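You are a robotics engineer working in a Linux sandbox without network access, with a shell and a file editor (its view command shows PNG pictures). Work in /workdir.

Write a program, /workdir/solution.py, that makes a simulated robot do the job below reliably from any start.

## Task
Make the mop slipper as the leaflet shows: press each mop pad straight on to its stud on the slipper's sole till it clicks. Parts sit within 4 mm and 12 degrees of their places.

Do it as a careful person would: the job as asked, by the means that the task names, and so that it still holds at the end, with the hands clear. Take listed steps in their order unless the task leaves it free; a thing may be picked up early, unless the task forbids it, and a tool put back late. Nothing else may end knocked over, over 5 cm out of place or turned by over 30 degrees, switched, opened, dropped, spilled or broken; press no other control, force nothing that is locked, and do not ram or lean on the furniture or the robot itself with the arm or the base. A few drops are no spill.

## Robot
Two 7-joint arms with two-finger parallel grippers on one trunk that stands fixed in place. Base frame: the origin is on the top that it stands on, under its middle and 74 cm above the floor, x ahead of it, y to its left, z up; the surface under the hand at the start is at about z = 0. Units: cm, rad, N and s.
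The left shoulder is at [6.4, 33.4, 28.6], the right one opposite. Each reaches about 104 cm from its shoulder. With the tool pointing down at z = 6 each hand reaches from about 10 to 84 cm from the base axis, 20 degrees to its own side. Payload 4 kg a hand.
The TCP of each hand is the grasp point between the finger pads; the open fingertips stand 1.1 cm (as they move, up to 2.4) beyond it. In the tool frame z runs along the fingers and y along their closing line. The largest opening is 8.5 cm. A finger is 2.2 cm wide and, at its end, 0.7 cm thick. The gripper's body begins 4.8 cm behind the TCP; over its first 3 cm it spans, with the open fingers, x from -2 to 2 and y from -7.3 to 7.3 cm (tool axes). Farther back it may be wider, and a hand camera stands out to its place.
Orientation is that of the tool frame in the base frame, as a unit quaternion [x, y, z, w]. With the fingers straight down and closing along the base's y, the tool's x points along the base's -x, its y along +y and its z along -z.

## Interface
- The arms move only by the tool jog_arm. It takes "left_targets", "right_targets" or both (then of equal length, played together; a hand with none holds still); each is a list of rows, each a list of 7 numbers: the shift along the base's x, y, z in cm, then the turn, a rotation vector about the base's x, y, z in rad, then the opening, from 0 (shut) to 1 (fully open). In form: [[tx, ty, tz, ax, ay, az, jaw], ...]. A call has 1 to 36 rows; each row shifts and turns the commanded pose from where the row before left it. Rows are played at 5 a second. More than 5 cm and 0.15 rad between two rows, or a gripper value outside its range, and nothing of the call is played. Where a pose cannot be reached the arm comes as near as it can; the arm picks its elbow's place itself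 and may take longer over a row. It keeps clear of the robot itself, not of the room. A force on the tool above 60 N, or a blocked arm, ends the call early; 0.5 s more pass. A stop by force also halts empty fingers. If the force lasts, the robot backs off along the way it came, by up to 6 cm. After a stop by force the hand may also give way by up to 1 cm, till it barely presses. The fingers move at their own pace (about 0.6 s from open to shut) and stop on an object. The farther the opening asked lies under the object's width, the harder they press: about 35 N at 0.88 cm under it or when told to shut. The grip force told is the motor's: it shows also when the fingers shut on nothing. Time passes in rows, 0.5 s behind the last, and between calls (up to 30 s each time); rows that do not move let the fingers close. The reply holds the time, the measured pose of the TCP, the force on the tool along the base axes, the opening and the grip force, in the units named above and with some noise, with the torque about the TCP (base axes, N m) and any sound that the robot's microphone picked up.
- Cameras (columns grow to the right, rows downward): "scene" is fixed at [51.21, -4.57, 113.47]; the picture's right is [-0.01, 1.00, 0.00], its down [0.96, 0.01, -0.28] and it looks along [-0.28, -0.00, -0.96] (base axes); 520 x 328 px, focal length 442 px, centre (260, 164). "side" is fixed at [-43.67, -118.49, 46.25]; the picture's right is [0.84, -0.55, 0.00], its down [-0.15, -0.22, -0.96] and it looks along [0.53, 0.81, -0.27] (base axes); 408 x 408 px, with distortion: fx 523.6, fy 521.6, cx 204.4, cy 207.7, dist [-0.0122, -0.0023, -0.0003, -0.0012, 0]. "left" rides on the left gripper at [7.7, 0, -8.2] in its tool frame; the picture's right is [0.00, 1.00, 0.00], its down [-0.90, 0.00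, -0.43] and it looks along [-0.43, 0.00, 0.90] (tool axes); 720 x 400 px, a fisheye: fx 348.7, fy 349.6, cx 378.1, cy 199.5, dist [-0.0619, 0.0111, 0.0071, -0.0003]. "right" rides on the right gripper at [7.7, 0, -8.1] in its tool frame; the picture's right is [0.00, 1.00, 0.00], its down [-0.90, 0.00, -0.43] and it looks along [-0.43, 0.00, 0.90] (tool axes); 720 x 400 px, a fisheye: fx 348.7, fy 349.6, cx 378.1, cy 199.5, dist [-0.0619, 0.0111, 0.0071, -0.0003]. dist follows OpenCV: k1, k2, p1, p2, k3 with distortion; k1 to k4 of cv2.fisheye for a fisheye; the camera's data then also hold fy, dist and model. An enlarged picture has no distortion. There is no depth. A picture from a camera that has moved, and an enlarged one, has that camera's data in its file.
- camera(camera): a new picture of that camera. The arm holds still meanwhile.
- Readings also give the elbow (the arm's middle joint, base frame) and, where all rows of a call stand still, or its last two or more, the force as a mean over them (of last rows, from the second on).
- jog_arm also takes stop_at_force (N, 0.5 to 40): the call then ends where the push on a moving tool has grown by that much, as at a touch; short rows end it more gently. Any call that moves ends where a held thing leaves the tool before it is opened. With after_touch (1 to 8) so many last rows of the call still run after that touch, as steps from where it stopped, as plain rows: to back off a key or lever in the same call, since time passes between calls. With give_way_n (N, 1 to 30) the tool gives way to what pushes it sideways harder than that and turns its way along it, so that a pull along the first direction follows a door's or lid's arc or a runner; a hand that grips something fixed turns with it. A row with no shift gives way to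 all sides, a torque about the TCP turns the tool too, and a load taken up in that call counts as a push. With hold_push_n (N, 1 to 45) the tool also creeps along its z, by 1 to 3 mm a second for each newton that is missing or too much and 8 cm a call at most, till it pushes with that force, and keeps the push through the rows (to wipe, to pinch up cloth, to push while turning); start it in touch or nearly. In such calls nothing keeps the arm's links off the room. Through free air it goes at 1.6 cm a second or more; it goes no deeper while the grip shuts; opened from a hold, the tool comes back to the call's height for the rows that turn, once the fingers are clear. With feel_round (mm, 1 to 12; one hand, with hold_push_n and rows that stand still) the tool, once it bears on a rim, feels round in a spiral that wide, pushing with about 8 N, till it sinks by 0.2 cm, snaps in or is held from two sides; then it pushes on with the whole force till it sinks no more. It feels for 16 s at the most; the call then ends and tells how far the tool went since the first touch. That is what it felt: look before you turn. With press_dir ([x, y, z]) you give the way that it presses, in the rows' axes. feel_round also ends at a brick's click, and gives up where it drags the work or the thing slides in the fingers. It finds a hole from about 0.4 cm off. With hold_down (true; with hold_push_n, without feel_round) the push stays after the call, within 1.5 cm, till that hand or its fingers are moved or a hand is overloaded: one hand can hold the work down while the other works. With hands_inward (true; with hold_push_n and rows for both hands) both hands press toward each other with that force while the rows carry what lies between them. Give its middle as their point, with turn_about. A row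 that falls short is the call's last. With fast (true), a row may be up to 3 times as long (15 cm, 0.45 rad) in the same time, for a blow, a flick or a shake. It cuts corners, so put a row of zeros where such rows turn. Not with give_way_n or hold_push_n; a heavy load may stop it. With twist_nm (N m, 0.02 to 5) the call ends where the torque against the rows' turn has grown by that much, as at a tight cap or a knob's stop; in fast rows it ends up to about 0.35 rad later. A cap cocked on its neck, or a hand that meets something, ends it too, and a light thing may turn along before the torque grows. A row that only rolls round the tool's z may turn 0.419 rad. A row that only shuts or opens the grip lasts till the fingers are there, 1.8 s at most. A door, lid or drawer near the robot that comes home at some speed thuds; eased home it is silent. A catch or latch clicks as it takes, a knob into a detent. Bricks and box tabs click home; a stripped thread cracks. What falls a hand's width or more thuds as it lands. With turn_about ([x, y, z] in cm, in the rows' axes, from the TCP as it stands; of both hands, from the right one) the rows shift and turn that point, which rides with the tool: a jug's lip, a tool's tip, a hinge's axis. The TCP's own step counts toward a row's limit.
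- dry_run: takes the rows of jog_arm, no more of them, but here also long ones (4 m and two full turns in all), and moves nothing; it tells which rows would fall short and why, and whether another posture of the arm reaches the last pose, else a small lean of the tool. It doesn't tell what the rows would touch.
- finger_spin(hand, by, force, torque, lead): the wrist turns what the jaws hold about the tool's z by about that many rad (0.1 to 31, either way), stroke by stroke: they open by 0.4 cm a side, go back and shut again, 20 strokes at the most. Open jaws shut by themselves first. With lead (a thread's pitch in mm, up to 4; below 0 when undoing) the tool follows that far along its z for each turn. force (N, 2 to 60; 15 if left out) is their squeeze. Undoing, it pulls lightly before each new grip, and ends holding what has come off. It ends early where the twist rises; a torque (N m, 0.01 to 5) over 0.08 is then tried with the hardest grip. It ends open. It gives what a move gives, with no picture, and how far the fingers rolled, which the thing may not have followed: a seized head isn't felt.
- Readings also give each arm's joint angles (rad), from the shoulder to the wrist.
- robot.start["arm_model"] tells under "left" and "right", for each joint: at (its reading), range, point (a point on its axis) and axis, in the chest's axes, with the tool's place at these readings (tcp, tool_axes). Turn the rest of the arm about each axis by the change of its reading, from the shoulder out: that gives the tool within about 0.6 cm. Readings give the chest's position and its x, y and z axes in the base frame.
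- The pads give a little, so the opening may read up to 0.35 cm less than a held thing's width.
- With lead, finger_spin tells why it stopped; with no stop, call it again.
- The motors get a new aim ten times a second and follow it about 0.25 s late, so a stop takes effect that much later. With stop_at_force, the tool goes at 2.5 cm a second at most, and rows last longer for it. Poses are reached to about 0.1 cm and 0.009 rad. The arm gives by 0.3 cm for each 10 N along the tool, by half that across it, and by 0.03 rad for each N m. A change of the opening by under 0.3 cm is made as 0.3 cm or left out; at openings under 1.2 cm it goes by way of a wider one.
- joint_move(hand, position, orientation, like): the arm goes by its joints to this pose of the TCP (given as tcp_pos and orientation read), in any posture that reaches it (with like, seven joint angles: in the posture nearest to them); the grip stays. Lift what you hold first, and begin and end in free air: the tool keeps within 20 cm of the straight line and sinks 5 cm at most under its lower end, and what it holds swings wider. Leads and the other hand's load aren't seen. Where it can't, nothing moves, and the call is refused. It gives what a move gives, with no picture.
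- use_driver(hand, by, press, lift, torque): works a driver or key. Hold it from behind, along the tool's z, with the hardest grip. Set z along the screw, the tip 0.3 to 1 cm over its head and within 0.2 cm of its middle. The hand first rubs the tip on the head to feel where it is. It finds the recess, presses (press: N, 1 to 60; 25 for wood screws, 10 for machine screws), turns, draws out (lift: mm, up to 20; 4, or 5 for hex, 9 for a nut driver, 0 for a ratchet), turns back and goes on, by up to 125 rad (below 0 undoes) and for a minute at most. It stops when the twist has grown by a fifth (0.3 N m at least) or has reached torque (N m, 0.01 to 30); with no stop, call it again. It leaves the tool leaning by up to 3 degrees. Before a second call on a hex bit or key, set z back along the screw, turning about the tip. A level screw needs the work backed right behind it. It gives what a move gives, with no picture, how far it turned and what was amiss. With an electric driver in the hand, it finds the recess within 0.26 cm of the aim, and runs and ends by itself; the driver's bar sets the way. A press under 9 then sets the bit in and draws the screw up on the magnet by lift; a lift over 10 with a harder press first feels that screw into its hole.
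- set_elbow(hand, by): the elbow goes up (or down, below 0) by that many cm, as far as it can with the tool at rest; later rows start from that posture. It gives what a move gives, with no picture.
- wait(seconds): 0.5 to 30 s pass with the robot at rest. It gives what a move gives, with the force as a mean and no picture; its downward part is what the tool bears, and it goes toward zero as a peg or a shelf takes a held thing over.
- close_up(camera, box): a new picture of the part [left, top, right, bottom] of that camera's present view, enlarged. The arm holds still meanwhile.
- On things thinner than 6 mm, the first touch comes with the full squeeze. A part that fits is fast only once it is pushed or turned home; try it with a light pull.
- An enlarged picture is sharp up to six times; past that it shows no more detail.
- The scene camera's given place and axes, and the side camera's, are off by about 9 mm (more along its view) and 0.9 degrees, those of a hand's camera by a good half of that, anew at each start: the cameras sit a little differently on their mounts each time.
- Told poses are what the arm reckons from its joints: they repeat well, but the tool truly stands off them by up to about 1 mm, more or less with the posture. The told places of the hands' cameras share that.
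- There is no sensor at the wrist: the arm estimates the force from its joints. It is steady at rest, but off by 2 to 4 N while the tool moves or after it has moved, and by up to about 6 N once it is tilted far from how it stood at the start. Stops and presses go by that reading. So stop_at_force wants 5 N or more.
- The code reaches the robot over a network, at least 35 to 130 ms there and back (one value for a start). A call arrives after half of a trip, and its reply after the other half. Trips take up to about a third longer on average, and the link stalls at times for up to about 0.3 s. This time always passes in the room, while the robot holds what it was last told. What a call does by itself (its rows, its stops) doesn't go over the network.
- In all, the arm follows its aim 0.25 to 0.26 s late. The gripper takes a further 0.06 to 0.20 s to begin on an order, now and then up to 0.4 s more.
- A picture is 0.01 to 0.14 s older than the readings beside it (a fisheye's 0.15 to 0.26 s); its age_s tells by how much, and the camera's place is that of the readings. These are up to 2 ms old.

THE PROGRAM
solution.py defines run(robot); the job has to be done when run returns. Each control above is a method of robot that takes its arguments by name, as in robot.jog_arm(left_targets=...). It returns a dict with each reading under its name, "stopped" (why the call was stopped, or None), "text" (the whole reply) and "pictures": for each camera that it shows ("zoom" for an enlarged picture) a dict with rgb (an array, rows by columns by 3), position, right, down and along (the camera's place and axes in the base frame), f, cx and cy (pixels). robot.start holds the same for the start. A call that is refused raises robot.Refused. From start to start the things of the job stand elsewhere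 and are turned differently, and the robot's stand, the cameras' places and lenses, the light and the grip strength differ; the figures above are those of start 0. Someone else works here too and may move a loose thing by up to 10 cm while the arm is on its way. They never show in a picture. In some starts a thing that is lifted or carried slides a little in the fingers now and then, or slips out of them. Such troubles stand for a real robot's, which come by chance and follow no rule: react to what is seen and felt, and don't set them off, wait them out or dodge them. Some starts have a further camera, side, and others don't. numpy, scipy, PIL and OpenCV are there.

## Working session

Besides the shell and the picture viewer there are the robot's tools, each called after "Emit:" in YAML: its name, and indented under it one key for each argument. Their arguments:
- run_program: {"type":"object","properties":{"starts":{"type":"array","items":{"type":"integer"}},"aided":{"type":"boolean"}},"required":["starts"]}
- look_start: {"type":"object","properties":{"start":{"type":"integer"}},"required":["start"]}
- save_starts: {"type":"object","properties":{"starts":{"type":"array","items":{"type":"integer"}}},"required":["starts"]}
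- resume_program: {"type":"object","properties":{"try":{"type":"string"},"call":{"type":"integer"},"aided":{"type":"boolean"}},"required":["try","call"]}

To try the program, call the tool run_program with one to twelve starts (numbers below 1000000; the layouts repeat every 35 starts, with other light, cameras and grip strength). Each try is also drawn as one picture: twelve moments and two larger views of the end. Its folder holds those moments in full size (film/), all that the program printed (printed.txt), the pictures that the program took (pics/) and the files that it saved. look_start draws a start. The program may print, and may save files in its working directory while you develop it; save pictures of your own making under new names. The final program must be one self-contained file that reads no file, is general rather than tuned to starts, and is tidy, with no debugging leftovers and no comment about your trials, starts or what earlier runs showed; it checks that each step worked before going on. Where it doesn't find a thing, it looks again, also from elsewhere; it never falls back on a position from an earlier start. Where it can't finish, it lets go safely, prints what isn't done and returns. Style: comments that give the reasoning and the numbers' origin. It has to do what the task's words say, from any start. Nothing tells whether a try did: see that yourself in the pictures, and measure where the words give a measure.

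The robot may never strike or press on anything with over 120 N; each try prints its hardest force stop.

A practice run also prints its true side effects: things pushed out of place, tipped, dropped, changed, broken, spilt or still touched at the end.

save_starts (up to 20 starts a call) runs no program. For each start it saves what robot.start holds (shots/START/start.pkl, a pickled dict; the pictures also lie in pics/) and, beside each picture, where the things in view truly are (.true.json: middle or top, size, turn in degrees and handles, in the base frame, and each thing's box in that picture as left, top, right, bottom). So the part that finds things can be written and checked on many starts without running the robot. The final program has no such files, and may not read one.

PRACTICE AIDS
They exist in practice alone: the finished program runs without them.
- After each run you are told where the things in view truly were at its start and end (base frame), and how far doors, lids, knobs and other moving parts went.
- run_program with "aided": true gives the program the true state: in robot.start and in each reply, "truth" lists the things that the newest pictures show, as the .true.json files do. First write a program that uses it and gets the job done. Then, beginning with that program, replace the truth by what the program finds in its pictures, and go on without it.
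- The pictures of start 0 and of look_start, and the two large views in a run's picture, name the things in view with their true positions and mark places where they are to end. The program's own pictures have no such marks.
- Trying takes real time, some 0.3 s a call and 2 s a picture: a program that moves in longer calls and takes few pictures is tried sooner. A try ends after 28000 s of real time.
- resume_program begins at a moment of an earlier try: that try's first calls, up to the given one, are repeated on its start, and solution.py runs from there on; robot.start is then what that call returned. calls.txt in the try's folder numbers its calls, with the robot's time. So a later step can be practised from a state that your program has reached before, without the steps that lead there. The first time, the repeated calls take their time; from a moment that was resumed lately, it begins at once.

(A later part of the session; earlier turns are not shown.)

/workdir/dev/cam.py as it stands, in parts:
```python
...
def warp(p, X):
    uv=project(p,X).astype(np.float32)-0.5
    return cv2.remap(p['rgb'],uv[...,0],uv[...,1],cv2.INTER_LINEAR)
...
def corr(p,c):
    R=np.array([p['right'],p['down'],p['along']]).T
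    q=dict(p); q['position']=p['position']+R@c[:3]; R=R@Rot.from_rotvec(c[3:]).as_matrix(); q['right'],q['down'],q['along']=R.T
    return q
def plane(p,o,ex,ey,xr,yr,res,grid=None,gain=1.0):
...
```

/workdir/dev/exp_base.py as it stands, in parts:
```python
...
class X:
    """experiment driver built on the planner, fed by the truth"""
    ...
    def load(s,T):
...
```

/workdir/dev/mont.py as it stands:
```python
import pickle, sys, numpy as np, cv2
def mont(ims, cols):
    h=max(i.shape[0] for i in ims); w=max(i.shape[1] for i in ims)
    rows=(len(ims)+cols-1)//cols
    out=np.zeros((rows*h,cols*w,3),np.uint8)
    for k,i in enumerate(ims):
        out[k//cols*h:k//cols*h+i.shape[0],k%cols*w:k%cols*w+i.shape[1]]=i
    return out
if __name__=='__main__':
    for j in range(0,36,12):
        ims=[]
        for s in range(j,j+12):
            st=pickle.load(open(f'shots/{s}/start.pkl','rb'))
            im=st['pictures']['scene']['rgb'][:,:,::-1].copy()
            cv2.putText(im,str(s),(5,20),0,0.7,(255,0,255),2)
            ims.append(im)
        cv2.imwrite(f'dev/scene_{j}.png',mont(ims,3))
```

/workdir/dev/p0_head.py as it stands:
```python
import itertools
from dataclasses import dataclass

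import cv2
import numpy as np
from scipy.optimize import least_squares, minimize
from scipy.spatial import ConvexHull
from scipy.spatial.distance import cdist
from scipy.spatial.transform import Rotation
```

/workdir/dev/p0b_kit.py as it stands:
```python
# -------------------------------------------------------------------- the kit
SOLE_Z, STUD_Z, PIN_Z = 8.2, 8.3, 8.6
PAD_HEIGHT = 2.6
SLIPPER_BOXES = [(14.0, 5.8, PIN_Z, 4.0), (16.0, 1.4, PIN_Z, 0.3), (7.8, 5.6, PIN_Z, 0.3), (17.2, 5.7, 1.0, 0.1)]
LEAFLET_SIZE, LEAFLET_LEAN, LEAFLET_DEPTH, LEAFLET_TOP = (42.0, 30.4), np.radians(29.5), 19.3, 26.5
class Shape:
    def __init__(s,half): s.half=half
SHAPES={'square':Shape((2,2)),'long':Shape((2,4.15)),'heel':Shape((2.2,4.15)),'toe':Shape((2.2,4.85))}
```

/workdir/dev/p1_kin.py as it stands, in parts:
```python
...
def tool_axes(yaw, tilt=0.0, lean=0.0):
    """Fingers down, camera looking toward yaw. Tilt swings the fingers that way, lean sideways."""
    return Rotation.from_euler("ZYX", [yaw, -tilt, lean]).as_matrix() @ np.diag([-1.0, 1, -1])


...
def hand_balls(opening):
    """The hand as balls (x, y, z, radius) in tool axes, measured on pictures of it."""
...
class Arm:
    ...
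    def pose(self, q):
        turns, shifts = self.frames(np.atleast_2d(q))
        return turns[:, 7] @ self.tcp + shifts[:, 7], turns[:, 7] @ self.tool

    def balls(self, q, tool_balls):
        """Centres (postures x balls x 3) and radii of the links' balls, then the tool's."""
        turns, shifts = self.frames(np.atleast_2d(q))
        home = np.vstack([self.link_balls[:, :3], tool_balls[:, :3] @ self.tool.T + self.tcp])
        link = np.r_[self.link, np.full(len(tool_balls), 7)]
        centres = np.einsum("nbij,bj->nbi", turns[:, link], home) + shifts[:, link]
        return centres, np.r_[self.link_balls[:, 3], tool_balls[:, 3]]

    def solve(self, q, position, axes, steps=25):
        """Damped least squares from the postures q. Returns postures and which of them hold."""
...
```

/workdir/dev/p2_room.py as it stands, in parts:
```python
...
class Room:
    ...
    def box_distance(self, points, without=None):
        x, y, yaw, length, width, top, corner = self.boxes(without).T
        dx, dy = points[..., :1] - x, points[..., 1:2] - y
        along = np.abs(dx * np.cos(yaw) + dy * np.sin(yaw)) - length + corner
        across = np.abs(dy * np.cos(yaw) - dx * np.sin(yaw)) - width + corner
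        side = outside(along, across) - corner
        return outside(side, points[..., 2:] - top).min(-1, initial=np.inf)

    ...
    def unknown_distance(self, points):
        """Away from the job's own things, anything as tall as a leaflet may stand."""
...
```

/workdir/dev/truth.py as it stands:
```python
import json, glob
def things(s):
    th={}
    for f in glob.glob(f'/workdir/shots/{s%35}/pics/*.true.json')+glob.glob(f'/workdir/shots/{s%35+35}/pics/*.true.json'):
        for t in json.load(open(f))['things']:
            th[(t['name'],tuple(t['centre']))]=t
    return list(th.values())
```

View /workdir/dev/v.png

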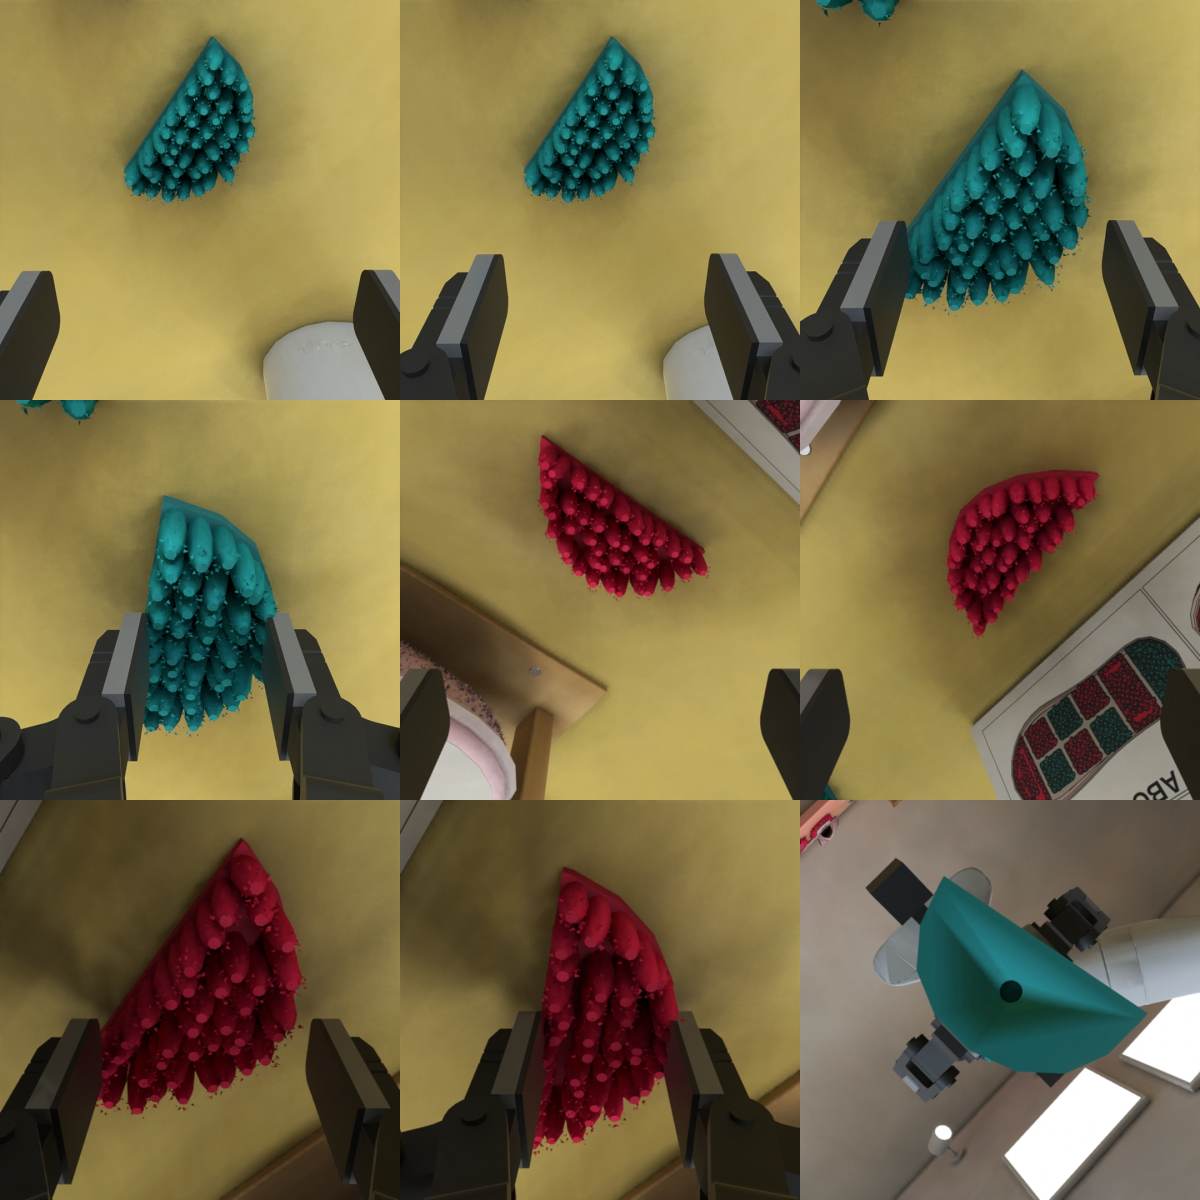

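```bash
cd /workdir/dev; cat > m1.py <<'E'
import pickle,numpy as np,cv2
from cam import *
from mont import mont
from scipy.spatial.transform import Rotation as Rot
C,P=pickle.load(open('cal5.pkl','rb'))
D='../runs/009_start0/'
p,L,T=pickle.load(open(D+'heel_under.pkl','rb'))
q=corr(p,C['right'])
t=np.array(L['left_tcp_pos']);R=Rot.from_quat(L['left_orientation']).as_matrix()
print(T)
im=plane(q,t+R[:,2]*4.2,R[:,0],R[:,1],(-6,6),(-4,4),0.015,grid=1)
ims=[im]
# polygon
gx,gy=np.meshgrid(np.arange(-6,6,0.01),np.arange(-4,4,0.01))
W=warp(q,t+R[:,2]*4.2+gx[...,None]*R[:,0]+gy[...,None]*R[:,1]).astype(float)+5
m=(np.log(W[...,1]/W[...,0])>0.35).astype(np.uint8)
cs,_=cv2.findContours(m,cv2.RETR_EXTERNAL,cv2.CHAIN_APPROX_NONE);c=max(cs,key=cv2.contourArea)
poly=cv2.approxPolyDP(cv2.convexHull(c),3,True)[:,0]*0.01+[-6,-4]
g=W[...,1]; k=(g<55)&(np.hypot(gx,gy)<1.5)
n,lab,st,cen=cv2.connectedComponentsWithStats(k.astype(np.uint8)); j=1+st[1:,4].argmax(); s=cen[j]*0.01+[-6,-4]; print('socket',s,np.sqrt(st[j,4]/np.pi)*0.01)
e=np.roll(poly,-1,0)-poly;i=np.linalg.norm(e,axis=1).argmax();u=e[i]/np.linalg.norm(e[i]);print('flat len',np.linalg.norm(e[i]),np.degrees(np.arctan2(u[1],u[0])))
M=np.array([[u[1],-u[0]],u]);print(((poly-s)@M.T).round(2))
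cv2.imwrite('v.png',im)
E
python3 m1.py; cat ../runs/009_start0/printed.txt | cut -c1-220 | head -60
```

```text
[{'name': 'teal heel mop pad', 'centre': [34.1, 9.1, 47.5], 'size': [4.4, 8.3, 2.6], 'yaw': 176.0, 'tilt': 69, 'foot_top_z': [42.9, 52.2]}, {'name': 'red long mop pad', 'centre': [8.7, -4.1, 1.3], 'size': [4.0, 8.3, 2.6], 'yaw': -14.0, 'tilt': 0, 'foot_top_z': [0.0, 2.6]}, {'name': 'teal square mop pad', 'centre': [18.3, -25.4, 1.3], 'size': [4.0, 4.0, 2.6], 'yaw': -56.0, 'tilt': 0, 'foot_top_z': [0.0, 2.6]}, {'name': 'red square mop pad', 'centre': [19.7, 3.9, 1.3], 'size': [4.0, 4.0, 2.6], 'yaw': -145.0, 'tilt': 0, 'foot_top_z': [0.0, 2.6]}, {'name': 'red square mop pad', 'centre': [19.6, -37.5, 1.3], 'size': [4.0, 4.0, 2.6], 'yaw': -67.0, 'tilt': 0, 'foot_top_z': [0.0, 2.6]}, {'name': 'teal square mop pad', 'centre': [36.2, 37.2, 1.3], 'size': [4.0, 4.0, 2.6], 'yaw': 48.0, 'tilt': 0, 'foot_top_z': [0.0, 2.6]}, {'name': 'teal square mop pad', 'centre': [41.6, -44.0, 1.3], 'size': [4.0, 4.0, 2.6], 'yaw': 133.0, 'tilt': 0, 'foot_top_z': [0.0, 2.6]}, {'name': 'red square mop pad', 'centre': [18.6, -53.7, 1.3], 'size': [4.0, 4.0, 2.6], 'yaw': -158.0, 'tilt': 0, 'foot_top_z': [0.0, 2.6]}, {'name': 'red toe mop pad', 'centre': [42.2, -18.0, 1.3], 'size': [4.4, 9.7, 2.6], 'yaw': 178.0, 'tilt': 0, 'foot_top_z': [0.0, 2.6]}, {'name': 'studded slipper', 'centre': [29.9, -6.5, 4.9], 'size': [27.8, 11.3, 7.4], 'yaw': -96.0, 'tilt': 0, 'foot_top_z': [1.2, 8.6]}, {'name': 'leaflet', 'centre': [59.8, -10.9, 13.3], 'size': [42.0, 19.3, 26.5], 'yaw': -96.0, 'tilt': 0, 'foot_top_z': [0.0, 26.5]}]
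socket [-0.19409234 -0.12183108] 0.3759382787980004
flat len 4.83045546506745 11.70539036467926
[[ 1.84 -4.21]
 [ 1.92 -4.17]
 [ 2.01 -0.87]
 [ 2.01  3.96]
 [ 1.97  4.  ]
 [ 0.25  3.81]
 [-1.12  3.03]
 [-2.03  1.69]
 [-2.39  0.07]
 [-2.36 -0.66]
 [-2.13 -1.57]
 [-1.31 -2.98]
 [ 0.06 -3.86]]
go qerr 0.00 right 1.0 [37.39, -50.25, 44.05] F [-0.1, -0.5, -1.1] w 8.52 0.1  []
go qerr 0.01 left 2.4 [45.95, -1.97, 44.02] F [0.2, 0.6, 1.7] w 8.52 0.1  []
jm dq 0.84 t 3.0 err 0.006 right 5.4 [11.95, -67.97, 45.95] F [-0.6, 0.5, -3.0] w 8.52 0.1  []
no posture [[np.float64(26.6), np.float64(36.1), 13]]
jm dq 1.15 t 4.2 err 0.008 left 9.6 [41.67, 19.02, 26.58] F [-0.5, 0.7, 2.2] w 8.52 0.1  []
jm dq 0.98 t 3.6 err 0.044 left 13.2 [26.57, 36.08, 12.95] F [-2.0, 0.2, 0.4] w 8.52 0.1  []
go qerr 0.01 left 14.2 [26.6, 36.07, 12.96] F [-1.9, 0.2, 0.4] w 8.52 0.0  []
no posture [[np.float64(26.6), np.float64(36.1), 13]]
no posture [[np.float64(26.6), np.float64(36.1), 13]]
no posture [[np.float64(26.6), np.float64(36.1), 13], [np.float64(26.6), np.float64(36.1), 8], [np.float64(26.6), np.float64(36.1), 4.2]]
pick heel None
go qerr 0.01 left 15.8 [26.6, 36.07, 12.96] F [-1.9, 0.1, 0.4] w 6.04 0.0  []
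go qerr 0.03 left 17.8 [26.61, 36.1, 4.2] F [1.2, -0.3, 0.6] w 6.04 0.1  []
go qerr 0.01 left 19.8 [26.58, 36.1, 4.22] F [1.4, -0.3, 0.5] w 3.64 34.5  []
[{'name': 'teal heel mop pad', 'centre': [25.9, 36.2, 1.3], 'size': [4.4, 8.3, 2.6], 'yaw': 61.0, 'tilt': 0, 'foot_top_z': [0.0, 2.6]}]
go qerr 0.02 left 21.3 [26.54, 36.1, 18.03] F [-0.6, -0.1, -0.5] w 3.64 34.8  []
jm dq 1.39 t 6.2 err 0.079 left 27.5 [34.02, 12.05, 48.01] F [0.1, -1.4, 1.7] w 3.64 34.8  []
jm dq 0.84 t 3.0 err 0.008 right 30.5 [44.07, -40.2, 37.07] F [-1.2, 2.7, -2.2] w 8.52 0.0  []
jm dq 0.85 t 2.9 err 0.010 right 33.4 [36.42, -3.39, 46.27] F [-1.8, 6.1, -2.7] w 8.52 0.0  []
go qerr 0.00 right 34.5 [36.42, -3.39, 46.25] F [-1.7, 6.1, -2.6] w 8.52 0.1  []
go qerr 0.00 left 35.5 [34.01, 12.04, 47.99] F [-0.1, -1.2, 1.6] w 3.64 34.5  []
jm dq 0.90 t 3.6 err 0.035 left 39.1 [38.16, 45.99, 40.96] F [0.0, 2.2, 3.3] w 3.64 34.6  []
jm dq 0.93 t 4.3 err 0.013 left 43.4 [12.03, 67.98, 45.99] F [0.5, 0.9, 1.2] w 3.64 34.5  []
jm dq 1.59 t 5.4 err 0.011 right 48.8 [42.15, -18.03, 13.01] F [1.0, 0.2, -1.1] w 8.52 0.0  []
go qerr 0.01 right 49.8 [42.15, -18.02, 13.02] F [1.0, 0.1, -1.1] w 8.52 0.1  []
jm dq 0.08 t 1.2 err 0.021 right 51.0 [41.85, -16.67, 12.96] F [1.2, 0.3, -1.4] w 8.52 0.0  []
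jm dq 0.68 t 2.7 err 0.031 right 53.7 [41.27, -15.95, 13.57] F [0.4, -0.9, -2.8] w 8.52 0.1  []
jm dq 0.18 t 1.4 err 0.031 right 55.1 [42.17, -17.99, 12.98] F [0.6, -1.2, -1.4] w 8.52 0.2  []
go qerr 0.00 right 56.1 [42.17, -17.99, 13.0] F [0.6, -1.1, -1.4] w 8.52 0.0  []
jm dq 1.30 t 4.8 err 0.055 right 60.9 [42.2, -18.02, 12.95] F [-0.1, -1.9, -3.8] w 8.52 0.0  []
go qerr 0.01 right 61.9 [42.21, -18.01, 12.96] F [-0.1, -1.8, -3.8] w 8.52 0.0  []
jm dq 0.73 t 3.2 err 0.021 right 65.1 [47.95, -15.92, 40.18] F [-1.6, 2.6, 1.5] w 8.52 0.2  []
jm dq 0.85 t 3.2 err 0.018 right 68.3 [47.31, -5.48, 45.08] F [-1.6, 1.1, -0.7] w 8.52 0.0  []
jm dq 0.88 t 3.4 err 0.052 right 71.7 [42.19, -18.02, 12.93] F [0.6, 0.6, -3.0] w 8.52 0.0  []
go qerr 0.01 right 72.7 [42.19, -18.0, 12.95] F [0.6, 0.6, -3.0] w 8.52 0.0  []
no posture [[np.float64(42.2), np.float64(-18.0), 13], [np.float64(42.2), np.float64(-18.0), 8], [np.float64(42.2), np.float64(-18.0), 4.2]]
pick toe None
go qerr 0.01 right 74.3 [42.19, -18.0, 12.95] F [0.6, 0.6, -3.0] w 6.0 0.0  []
go qerr 0.02 right 76.2 [42.19, -18.02, 4.16] F [-1.5, 0.0, -0.8] w 6.0 0.1  []
go qerr 0.00 right 78.2 [42.19, -18.02, 4.2] F [-0.8, -1.5, -1.3] w 3.68 34.7  []
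[{'name': 'red toe mop pad', 'centre': [41.7, -17.4, 1.3], 'size': [4.4, 9.7, 2.6], 'yaw': -158.0, 'tilt': 0, 'foot_top_z': [0.0, 2.6]}]
go qerr 0.01 right 79.8 [42.21, -18.04, 18.01] F [-0.4, -0.1, -3.3] w 3.68 34.6  []
REFUSED it found no way there; nothing moved [8.67284807]
no posture [array([ 43.23294142, -19.62907095,   2.42833057])]
go qerr 0.01 left 81.0 [12.04, 67.99, 46.0] F [-1.2, 0.7, -0.4] w 3.64 34.4  []
go qerr 0.00 right 82.0 [42.23, -18.04, 17.98] F [-0.3, -0.3, -3.1] w 3.68 34.5  []
jm dq 0.01 t 1.1 err 0.012 left 83.1 [12.04, 67.99, 46.0] F [-1.0, 0.8, -0.2] w 3.64 34.1  []
jm dq 1.06 t 3.5 err 0.004 right 86.6 [21.99, -0.01, 24.0] F [-0.4, -2.9, -4.2] w 3.68 34.5  []
every row is in reach
[(1, 8.4), (2, 8.3), (3, 8.2), (4, 8.2), (5, 8.1), (6, 8.1), (7, 8.0), (8, 8.0), (9, 8.0), (10, 7.9), (11, 7.9), (12, 7.9), (13, 7.9), (14, 7.8), (15, 7.8), (16, 7.4), (17, 6.8), (18, 6.1), (19, 5.5), (20, 4.9), (21, 4.2
jm dq 2.04 t 6.7 err 0.088 right 93.3 [14.01, 17.0, 24.02] F [-1.0, -1.1, -2.5] w 3.68 34.3  []
right hand would fall short: row 9, 10, 11, 12, 13, 14, 15, 16, 17, 18, 19, 20, 21, 22, 23, 24, 25, 26, 27, 28, 29, 30 (row 9: the arm would meet the other arm; short by 0.6 cm and 0.0 rad; no clear posture reaches the l
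[(1, 1.7), (2, 1.3), (3, 0.9), (4, 0.5), (5, 0.1), (6, -0.3), (7, -0.7), (8, -1.2), (9, -1.6), (10, -2.0), (11, -2.4), (12, -2.7), (13, -3.0), (14, -3.6), (15, -4.2), (16, -5.0), (17, -5.7), (18, -6.2), (19, -6.3), (20, 
```

View /workdir/dev/v.png

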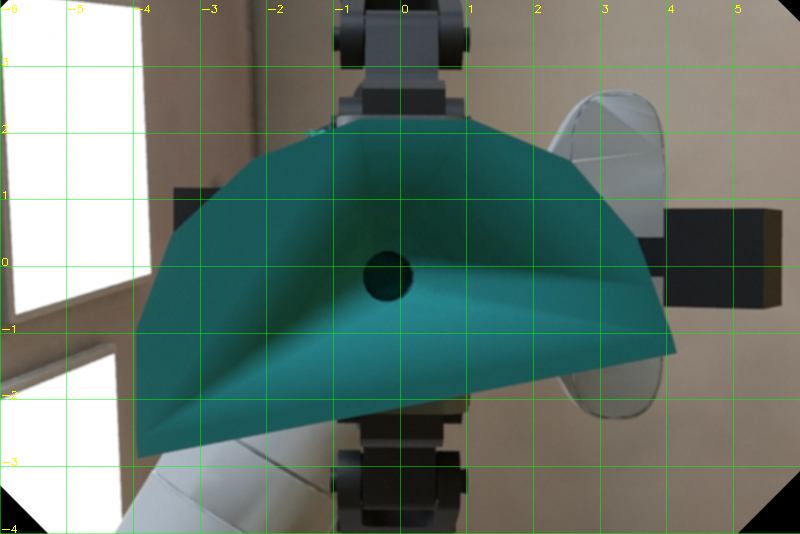

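```bash
cd /workdir/dev; cat > lay.py <<'E'
import pickle,numpy as np
from truth import things
for s in range(35):
    st=pickle.load(open(f'../shots/{s}/start.pkl','rb'))
    ch=np.array(st['chest position']);m=st['arm_model']
    sh=[np.array(m[h]['point'][1])+ch for h in ('left','right')]
    T=things(s)
    sl=[t for t in T if 'slipper' in t['name']][0]
    pads=[t for t in T if 'mop pad' in t['name']]
    d=[min(np.hypot(*(np.array(t['centre'][:2])-a[:2])) for a in sh) for t in pads]
    ds=[np.hypot(*(np.array(sl['centre'][:2])-a[:2])) for a in sh]
    print(s,sh[0].round(1),'slipper',sl['centre'][:2],sl['yaw'],'d',np.round(ds),'pads',len(pads),'near %.0f far'%min(d),np.round(sorted(d)[-2:]), 'side' in st['pictures'])
print(np.array(m['left']['range']).round(2).tolist()); print(np.round(m['left']['point'],1).tolist(),m['left']['at'],m['left']['tcp'])
E
python3 lay.py
```

```text
0 [ 6.4 33.4 28.6] slipper [29.9, -6.5] -96.0 d [46. 36.] pads 9 near 14 far [37. 39.] True
1 [ 5.9 33.5 28.6] slipper [41.7, -0.7] -1.0 d [50. 49.] pads 9 near 18 far [72. 74.] True
2 [ 6.4 33.4 28.6] slipper [23.0, -8.3] -44.0 d [45. 31.] pads 11 near 14 far [46. 54.] True
3 [ 6.2 33.5 28.6] slipper [31.4, 7.1] -92.0 d [37. 48.] pads 9 near 15 far [41. 50.] True
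4 [ 6.3 33.4 28.6] slipper [25.8, -6.2] -93.0 d [44. 34.] pads 9 near 11 far [36. 37.] True
5 [ 6.2 33.5 28.6] slipper [28.5, 8.4] -93.0 d [34. 48.] pads 9 near 12 far [37. 44.] True
6 [ 6.  33.6 28.6] slipper [48.9, -5.0] -3.0 d [58. 52.] pads 9 near 23 far [72. 76.] True
7 [ 6.2 33.5 28.6] slipper [30.7, 7.0] -86.0 d [36. 47.] pads 9 near 22 far [38. 56.] True
8 [ 5.9 33.6 28.6] slipper [32.1, 17.6] -90.0 d [31. 57.] pads 9 near 24 far [43. 43.] True
9 [ 5.6 33.4 28.6] slipper [52.9, 1.0] 179.0 d [57. 58.] pads 9 near 22 far [74. 99.] True
10 [ 5.7 33.5 28.6] slipper [28.6, 19.5] -84.0 d [27. 58.] pads 9 near 15 far [46. 50.] True
11 [ 6.2 33.5 28.6] slipper [30.4, 1.6] -87.0 d [40. 43.] pads 9 near 14 far [39. 43.] True
12 [ 6.1 33.5 28.6] slipper [32.5, 3.6] -92.0 d [40. 46.] pads 9 near 10 far [44. 49.] True
13 [ 6.3 33.4 28.6] slipper [41.3, 2.0] 4.0 d [47. 50.] pads 9 near 23 far [72. 79.] True
14 [ 6.3 33.5 28.6] slipper [25.6, -3.7] -87.0 d [42. 35.] pads 9 near 14 far [39. 39.] True
15 [ 6.2 33.5 28.6] slipper [30.0, 11.5] -84.0 d [32. 51.] pads 9 near 18 far [42. 45.] True
16 [ 6.  33.5 28.6] slipper [31.7, 7.0] -94.0 d [37. 48.] pads 9 near 21 far [49. 49.] True
17 [ 5.8 33.5 28.6] slipper [34.8, 45.9] -96.0 d [32. 84.] pads 9 near 16 far [49. 72.] True
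18 [ 5.7 33.4 28.6] slipper [31.6, 17.4] -91.0 d [30. 57.] pads 9 near 12 far [45. 47.] True
19 [ 6.1 33.5 28.6] slipper [32.9, 7.8] -87.0 d [37. 49.] pads 9 near 13 far [39. 44.] True
20 [ 6.4 33.4 28.6] slipper [31.1, -20.0] -88.0 d [59. 28.] pads 9 near 17 far [37. 46.] True
21 [ 6.1 33.5 28.6] slipper [43.9, 0.2] 0.0 d [50. 51.] pads 9 near 16 far [72. 81.] True
22 [ 6.  33.5 28.6] slipper [30.1, 20.0] -85.0 d [28. 59.] pads 9 near 12 far [47. 48.] True
23 [ 6.2 33.5 28.6] slipper [34.6, 12.2] -95.0 d [35. 54.] pads 9 near 15 far [33. 38.] True
24 [ 6.2 33.5 28.6] slipper [29.5, 0.3] -92.0 d [41. 41.] pads 9 near 16 far [46. 47.] True
25 [ 6.2 33.5 28.6] slipper [31.8, 12.3] -93.0 d [33. 53.] pads 9 near 21 far [44. 48.] True
26 [ 6.4 33.4 28.6] slipper [24.7, -3.2] -87.0 d [41. 35.] pads 9 near 16 far [40. 42.] True
27 [ 6.2 33.5 28.6] slipper [30.9, 7.7] -92.0 d [36. 47.] pads 9 near 12 far [37. 46.] True
28 [ 6.  33.5 28.6] slipper [31.8, 17.6] -85.0 d [30. 56.] pads 9 near 20 far [37. 41.] True
29 [ 6.  33.6 28.6] slipper [48.4, -0.1] 4.0 d [54. 54.] pads 9 near 16 far [69. 87.] True
30 [ 5.7 33.4 28.6] slipper [31.8, 12.6] -96.0 d [33. 53.] pads 9 near 20 far [45. 52.] True
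31 [ 6.4 32.7 28.6] slipper [27.8, 17.1] -84.0 d [26. 55.] pads 9 near 22 far [38. 44.] True
32 [ 6.4 33.4 28.6] slipper [29.4, -0.1] -95.0 d [41. 41.] pads 9 near 9 far [41. 45.] True
33 [ 5.7 33.4 28.6] slipper [46.0, -3.0] 1.0 d [54. 50.] pads 9 near 22 far [70. 70.] True
34 [ 6.3 33.4 28.6] slipper [28.5, -8.9] -45.0 d [48. 33.] pads 9 near 12 far [53. 61.] True
[[-3.05, 3.05], [-2.2, 2.2], [-3.05, 3.05], [0.03, 2.53], [-3.05, 3.05], [-2.04, 2.04], [-3.05, 3.05]]
[[6.0, 33.0, -12.8], [6.3, 33.4, 0.0], [10.2, 31.0, 20.6], [13.3, 27.6, 41.1], [28.9, 13.8, 41.4], [37.0, 7.0, 41.6], [37.0, 6.9, 24.9]] [0.69028, 0.21712, -0.0075, 1.33727, 0.00175, 1.58598, 2.44224] [37.02, 6.92, 10.66]
```

```bash
cd /workdir/dev; cat > f1.py <<'E'
import sys
exec(''.join(open(f).read() for f in ('p0_head.py','p0b_kit.py','p1_kin.py','p2_room.py','exp_base.py')))
from truth import things
class R: pass
def setup(s):
    r=R(); r.start=pickle.load(open(f'../shots/{s}/start.pkl','rb')); x=X(r); x.load(things(s)); return x
if __name__=='__main__':
    md=[]
    for s in range(35):
        T=things(s); pads=[t for t in T if 'mop pad' in t['name']]; oth=[t for t in T if 'mop pad' not in t['name'] and 'slipper' not in t['name'] and t['name']!='leaflet']
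        md.append((s,min([(round(float(np.hypot(*(np.array(a['centre'][:2])-b['centre'][:2])))),b['name']) for a in pads for b in oth],default=None)))
    print(md)
    x=setup(0); a=x.arms['left']; p=[p for p in x.room.pads if p.kind=='heel'][0]
    for k in range(4):
        q=x.rng.uniform(a.low,a.high,(300,7))
        q,ok=a.solve(q,np.r_[p.pose[:2],4.2],tool_axes(p.pose[2]+k*np.pi/2),40)
        print(k,ok.sum()); q=q[ok]
        c,r=a.balls(q,hand_balls(5.5)); link=np.r_[a.link,np.full(len(hand_balls(5)),7)]
        far,near=link>=6,link<=2
        own=np.linalg.norm(c[:,far,None]-c[:,None,near],axis=-1)-r[far,None]-r[near]
        m=link>=2
        print(' own',own.min((1,2)).max().round(1),'box',(x.room.box_distance(c[:,m],p)-r[m]).min(1).max().round(1),'unk',(x.room.unknown_distance(c[:,m])-r[m]).min(1).max().round(1), q[:3].round(2).tolist())
E
python3 f1.py
```

```text
[(0, (19, 'dark denim patch')), (1, None), (2, (26, 'dark denim patch')), (3, (17, 'grey denim patch')), (4, (16, 'grey denim patch')), (5, (28, 'grey denim patch')), (6, None), (7, (15, 'grey denim patch')), (8, None), (9, None), (10, (19, 'dark denim patch')), (11, None), (12, None), (13, None), (14, (28, 'dark denim patch')), (15, None), (16, (24, 'grey denim patch')), (17, (21, 'dark denim patch')), (18, None), (19, None), (20, None), (21, None), (22, (14, 'dark denim patch')), (23, (13, 'grey denim patch')), (24, None), (25, None), (26, (22, 'dark denim patch')), (27, None), (28, (18, 'grey denim patch')), (29, None), (30, None), (31, None), (32, (25, 'grey denim patch')), (33, None), (34, None)]
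0 0Traceback (most recent call last):
  File "/workdir/dev/f1.py", line 22, in <module>
    print(' own',own.min((1,2)).max().round(1),'box',(x.room.box_distance(c[:,m],p)-r[m]).min(1).max().round(1),'unk',(x.room.unknown_distance(c[:,m])-r[m]).min(1).max().round(1), q[:3].round(2).tolist())
                 ~~~~~~~~~~~~~~~~~~^^
    return umr_maximum(a, axis, None, out, keepdims, initial, where)
ValueError: zero-size array to reduction operation maximum which has no identity
```

```bash
cd /workdir/dev; cat > m2.py <<'E'
import pickle,numpy as np,cv2
from cam import *
from mont import mont
C,P=pickle.load(open('cal5.pkl','rb'))
D='../runs/005_start0/'
a=np.radians(-96);ex=np.array([np.cos(a),np.sin(a),0]);ey=np.array([-np.sin(a),np.cos(a),0])
ims=[]
for n,z in (('cal_left1',8.2),('cal_right10',1.0)):
    r=pickle.load(open(D+n+'.pkl','rb'));q=corr(r['pictures']['zoom'],C['left' if 'left' in n else 'right'])
    print((q['position']-[29.9,-6.5,0])@np.array([ex,ey,[0,0,1]]).T)
    ims.append(plane(q,[29.9,-6.5,z],ex,ey,(-20,20),(-9,9),0.045,grid=2))
r=pickle.load(open('../shots/0/start.pkl','rb'))
ims.append(cv2.resize(r['pictures']['side']['rgb'][120:300,:,::-1],None,fx=2.1,fy=2.1))
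cv2.imwrite('v.png',mont(ims,1))
E
python3 m2.py
```

```text
[-0.03502144  2.5623688  32.95341872]
[ 5.2593272  -4.83242997 33.55546417]
```

View /workdir/dev/v.png

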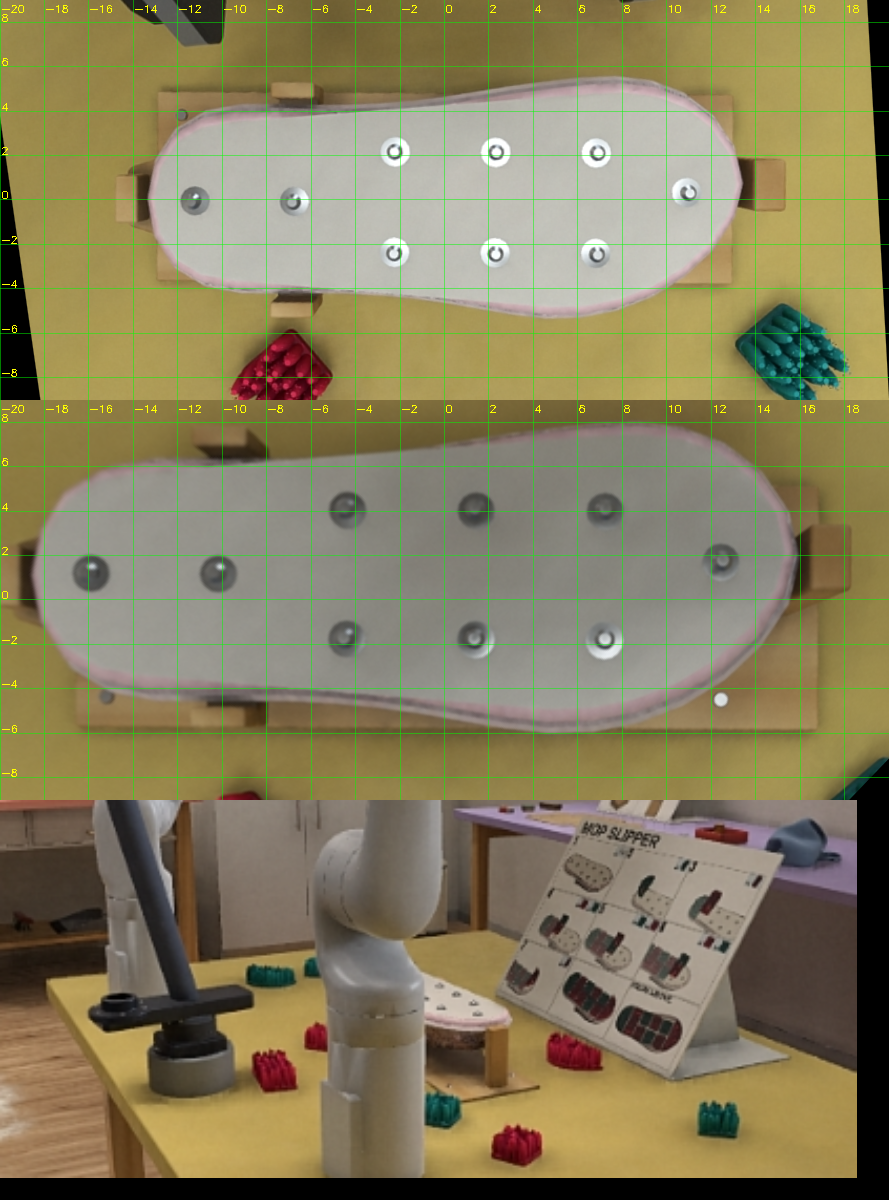

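```bash
cd /workdir; grep -h -i "heard" runs/*/printed.txt | cut -c1-260 | head -8; grep -h -i "stop" runs/00[678]*/printed.txt | cut -c1-300 | head -5; python3 -c "
import pickle
p,L,T=pickle.load(open('runs/009_start0/heel_held.pkl','rb'))
print(L['text']); print([k for k in L]); print({k:v for k,v in p.items() if k!='rgb'})
st=pickle.load(open('shots/0/start.pkl','rb'))
for n,p in st['pictures'].items(): print(n,{k:v for k,v in p.items() if k!='rgb'})
"; ls runs/009_start0/pics | head; cat runs/009_start0/pics/*001*.json | head -c 600; head -5 runs/009_start0/calls.txt
```

```text
right 132.5 [32.27, -4.69, 11.72] F [-0.7, -2.0, 16.8] M [-0.22, 0.46, 0.1] w 3.16 34.6 stop None [] ['heard: snap', 'hardest press of base, trunk or arm so far: 41 N', 'stops so far: 1']
right 140.1 [32.19, -4.68, 11.73] F [1.6, -1.6, -4.0] M [0.37, 0.36, -0.07] w 3.16 34.9 stop None [] ['heard: pop', 'hardest press of base, trunk or arm so far: 41 N', 'stops so far: 1']
left 2.8 [40.04, 24.9, 35.02] F [-0.5, 0.1, 2.5] M [-0.1, -0.04, -0.04] w 8.52 0.0 stop None [] []
left 10.8 [36.8, 14.05, 13.75] F [-0.5, 1.3, 1.0] M [0.15, -0.01, -0.08] w 8.52 0.0 stop None [] ['left hand out of reach, approached as far as the arm can: row 13 (row 13: joint 2, 7 at its end (1 is at the shoulder); short by 2.1 cm and 0.14 rad)', 'the left upper arm leant on something, up to 42 
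right 14.6 [40.66, -27.9, 27.11] F [-1.2, 0.2, -2.4] M [0.08, 0.03, 0.16] w 6.0 0.1 stop None [] ['right hand out of reach, approached as far as the arm can: row 9 (row 9: joint 6, 7 at its end (1 is at the shoulder); short by 2.1 cm and 0.087 rad)', 'the left upper arm leant on something, up to 38 
right 15.6 [40.75, -26.51, 24.0] F [-0.4, 0.1, -0.9] M [0.19, 0.03, 0.11] w 6.0 0.0 stop None [] ['right hand out of reach, approached as far as the arm can: row 2 (row 2: joint 6, 7 at its end (1 is at the shoulder); short by 3.5 cm and 0.0 rad)', 'the left upper arm leant on something, up to 28 N'
right 16.9 [40.86, -25.32, 20.58] F [0.5, -1.6, -1.2] M [0.3, 0.18, 0.11] w 6.0 0.1 stop None [] ['right hand out of reach, approached as far as the arm can: row 3 (row 3: joint 6, 7 at its end (1 is at the shoulder); short by 1.9 cm and 0.0 rad)', 'the left upper arm leant on something, up to 28 N'
clock: 19.8
left_tcp_pos: [26.58, 36.1, 4.22]
left_orientation: [0.987, -0.153, -0.049, -0.006]
left_contact_force: [1.4, -0.3, 0.5]
left_mean force: [1.32, -0.35, 0.76]
left_moment: [0.16, 0.29, 0.14]
left_gripper_width: 3.64
left_grasp_force: 34.5
left_joint angles: [-0.14, 0.471, -0.049, 2.524, 0.239, 0.244, 0.171]
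left_elbow: [24.8, 36.21, 66.09]
right_tcp_pos: [12.0, -67.98, 45.95]
right_orientation: [0.643, 0.766, 0.003, 0.0]
right_contact_force: [-0.3, 0.5, -2.9]
right_mean force: [-0.28, 0.59, -2.9]
right_moment: [0.14, 0.19, 0.09]
right_gripper_width: 8.52
right_grasp_force: 0.1
right_joint angles: [-0.356, 0.251, 1.44, 1.276, -0.26, 1.829, -2.812]
right_elbow: [16.01, -37.88, 69.21]
left joints allow a turn about the tool's z of: [4.189, -3.84]
chest position: [-0.0, -0.0, 28.59]
chest axes: [[1.0, 0.0, 0.0], [0.0, 1.0, 0.0], [0.0, 0.0, 1.0]]
['stopped', 'text', 'clock', 'left_tcp_pos', 'left_orientation', 'left_contact_force', 'left_mean force', 'left_moment', 'left_gripper_width', 'left_grasp_force', 'left_joint angles', 'left_elbow', 'right_tcp_pos', 'right_orientation', 'right_contact_force', 'right_mean force', 'right_moment', 'right_gripper_width', 'right_grasp_force', 'right_joint angles', 'right_elbow', "left joints allow a turn about the tool's z of", 'chest position', 'chest axes', 'truth', 'pictures']
{'position': array([34.52, 33.68, 11.6 ]), 'right': array([-0.3039, -0.9527,  0.0044]), 'down': array([-0.8155,  0.2625,  0.5157]), 'along': array([-0.4925,  0.1532, -0.8568]), 'f': 760.2, 'cx': 360.2, 'cy': 300.5, 'age_s': 0.26}
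scene {'position': array([ 51.21,  -4.57, 113.47]), 'right': array([-0.0122,  0.9999,  0.    ]), 'down': array([ 0.9587,  0.0117, -0.2843]), 'along': array([-0.2843, -0.0035, -0.9587]), 'f': 441.9, 'cx': 260.0, 'cy': 164.0, 'age_s': 0.064}
right {'position': array([ 29.77, -50.27,  46.99]), 'right': array([-4.e-04,  1.e+00, -8.e-04]), 'down': array([9.030e-01, 7.000e-04, 4.296e-01]), 'along': array([ 4.296e-01, -5.000e-04, -9.030e-01]), 'f': 348.7, 'cx': 378.1, 'cy': 199.5, 'fy': 349.6, 'dist': array([-0.0619,  0.0111,  0.0071, -0.0003]), 'model': 'fisheye', 'age_s': 0.245}
left {'position': array([38.41, -2.05, 44.71]), 'right': array([ 0.e+00,  1.e+00, -6.e-04]), 'down': array([9.024e-01, 2.000e-04, 4.309e-01]), 'along': array([ 4.309e-01, -6.000e-04, -9.024e-01]), 'f': 348.7, 'cx': 378.1, 'cy': 199.5, 'fy': 349.6, 'dist': array([-0.0619,  0.0111,  0.0071, -0.0003]), 'model': 'fisheye', 'age_s': 0.242}
side {'position': array([ -43.67, -118.49,   46.25]), 'right': array([ 0.8373, -0.5468,  0.    ]), 'down': array([-0.1466, -0.2245, -0.9634]), 'along': array([ 0.5267,  0.8066, -0.2682]), 'f': 523.6, 'cx': 204.4, 'cy': 207.7, 'fy': 521.6, 'dist': array([-0.0122, -0.0023, -0.0003, -0.0012,  0.    ]), 'model': 'radial', 'age_s': 0.072}
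000_left.json
000_left.png
000_right.json
000_right.png
000_scene.json
000_scene.png
000_side.json
000_side.png
009_zoom.json
009_zoom.png
1 1.0 s jog_arm
2 2.4 s jog_arm
3 5.4 s joint_move
4 9.6 s joint_move
5 13.2 s joint_movecat: 'runs/009_start0/pics/*001*.json': No such file or directory
```

```bash
cd /workdir/dev; cat > m3.py <<'E'
import pickle,numpy as np,cv2
from cam import *
from mont import mont
C,P=pickle.load(open('cal5.pkl','rb'))
D='../runs/009_start0/'
a=np.radians(178);ex=np.array([np.cos(a),np.sin(a),0]);ey=np.array([-np.sin(a),np.cos(a),0])
ims=[]
for k in range(4):
    p,L,T=pickle.load(open(D+f'toe_v{k}.pkl','rb'));q=corr(p,C['right'])
    print((q['position']-[42.2,-18,0])@np.array([ex,ey,[0,0,1]]).T)
    ims.append(plane(q,[42.2,-18,0],ex,ey,(-3.6,3.6),(-6,6),0.025,grid=1,gain=1.2))
    gx,gy=np.meshgrid(np.arange(-5,5,0.01),np.arange(-7,7,0.01))
    W=warp(q,np.array([42.2,-18,0])+gx[...,None]*ex+gy[...,None]*ey).astype(float)
    m=(W[...,0]-2*W[...,1]>0).astype(np.uint8)
    cs,_=cv2.findContours(m,cv2.RETR_EXTERNAL,cv2.CHAIN_APPROX_NONE);c=max(cs,key=cv2.contourArea)
    print((cv2.approxPolyDP(cv2.convexHull(c),4,True)[:,0]*0.01+[-5,-7]).round(2).tolist())
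cv2.imwrite('v.png',mont(ims,4))
E
python3 m3.py
```

```text
[-6.4804392  -4.65824164 20.66932582]
[[-2.12, -4.79], [-1.14, -4.42], [0.57, -3.41], [1.88, -2.25], [2.59, -0.87], [2.96, 0.28], [3.13, 1.35], [2.79, 3.0], [1.85, 4.3], [0.96, 5.06], [-0.88, 6.03], [-1.15, 5.98], [-1.31, 5.86], [-1.97, 5.1], [-2.05, 4.91], [-2.17, -4.62]]
[ 4.72254424 -6.51921142 20.63033955]
[[-2.23, -4.79], [-1.89, -4.67], [-0.46, -3.8], [0.86, -2.58], [1.8, -1.16], [2.18, 0.43], [1.78, 2.15], [1.25, 3.27], [0.73, 4.14], [-0.41, 5.2], [-0.76, 5.44], [-2.48, 6.28], [-2.68, 6.32], [-2.79, 6.11], [-2.91, 4.95], [-3.12, -0.92], [-2.97, -3.78], [-2.38, -4.74]]
[ 6.57320964  4.64239571 20.59186965]
[[-2.84, -5.51], [-2.42, -5.37], [-1.03, -4.58], [0.53, -3.07], [1.83, -1.18], [2.21, 0.35], [1.87, 1.93], [0.92, 3.32], [-0.38, 4.32], [-1.8, 4.86], [-2.67, 4.95], [-2.96, 4.78], [-3.14, 3.41], [-3.38, -2.71], [-3.34, -3.56], [-3.09, -5.26], [-3.0, -5.41]]
[-4.63016698  6.52290727 20.56105597]
[[-1.16, -5.78], [0.46, -4.85], [1.66, -3.73], [2.35, -2.25], [3.01, -0.15], [2.58, 1.23], [2.39, 1.63], [1.65, 2.79], [0.82, 3.57], [-0.24, 4.22], [-1.13, 4.68], [-2.03, 4.87], [-2.1, 4.78], [-2.2, -4.85], [-2.15, -5.07], [-1.66, -5.61], [-1.44, -5.78]]
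```

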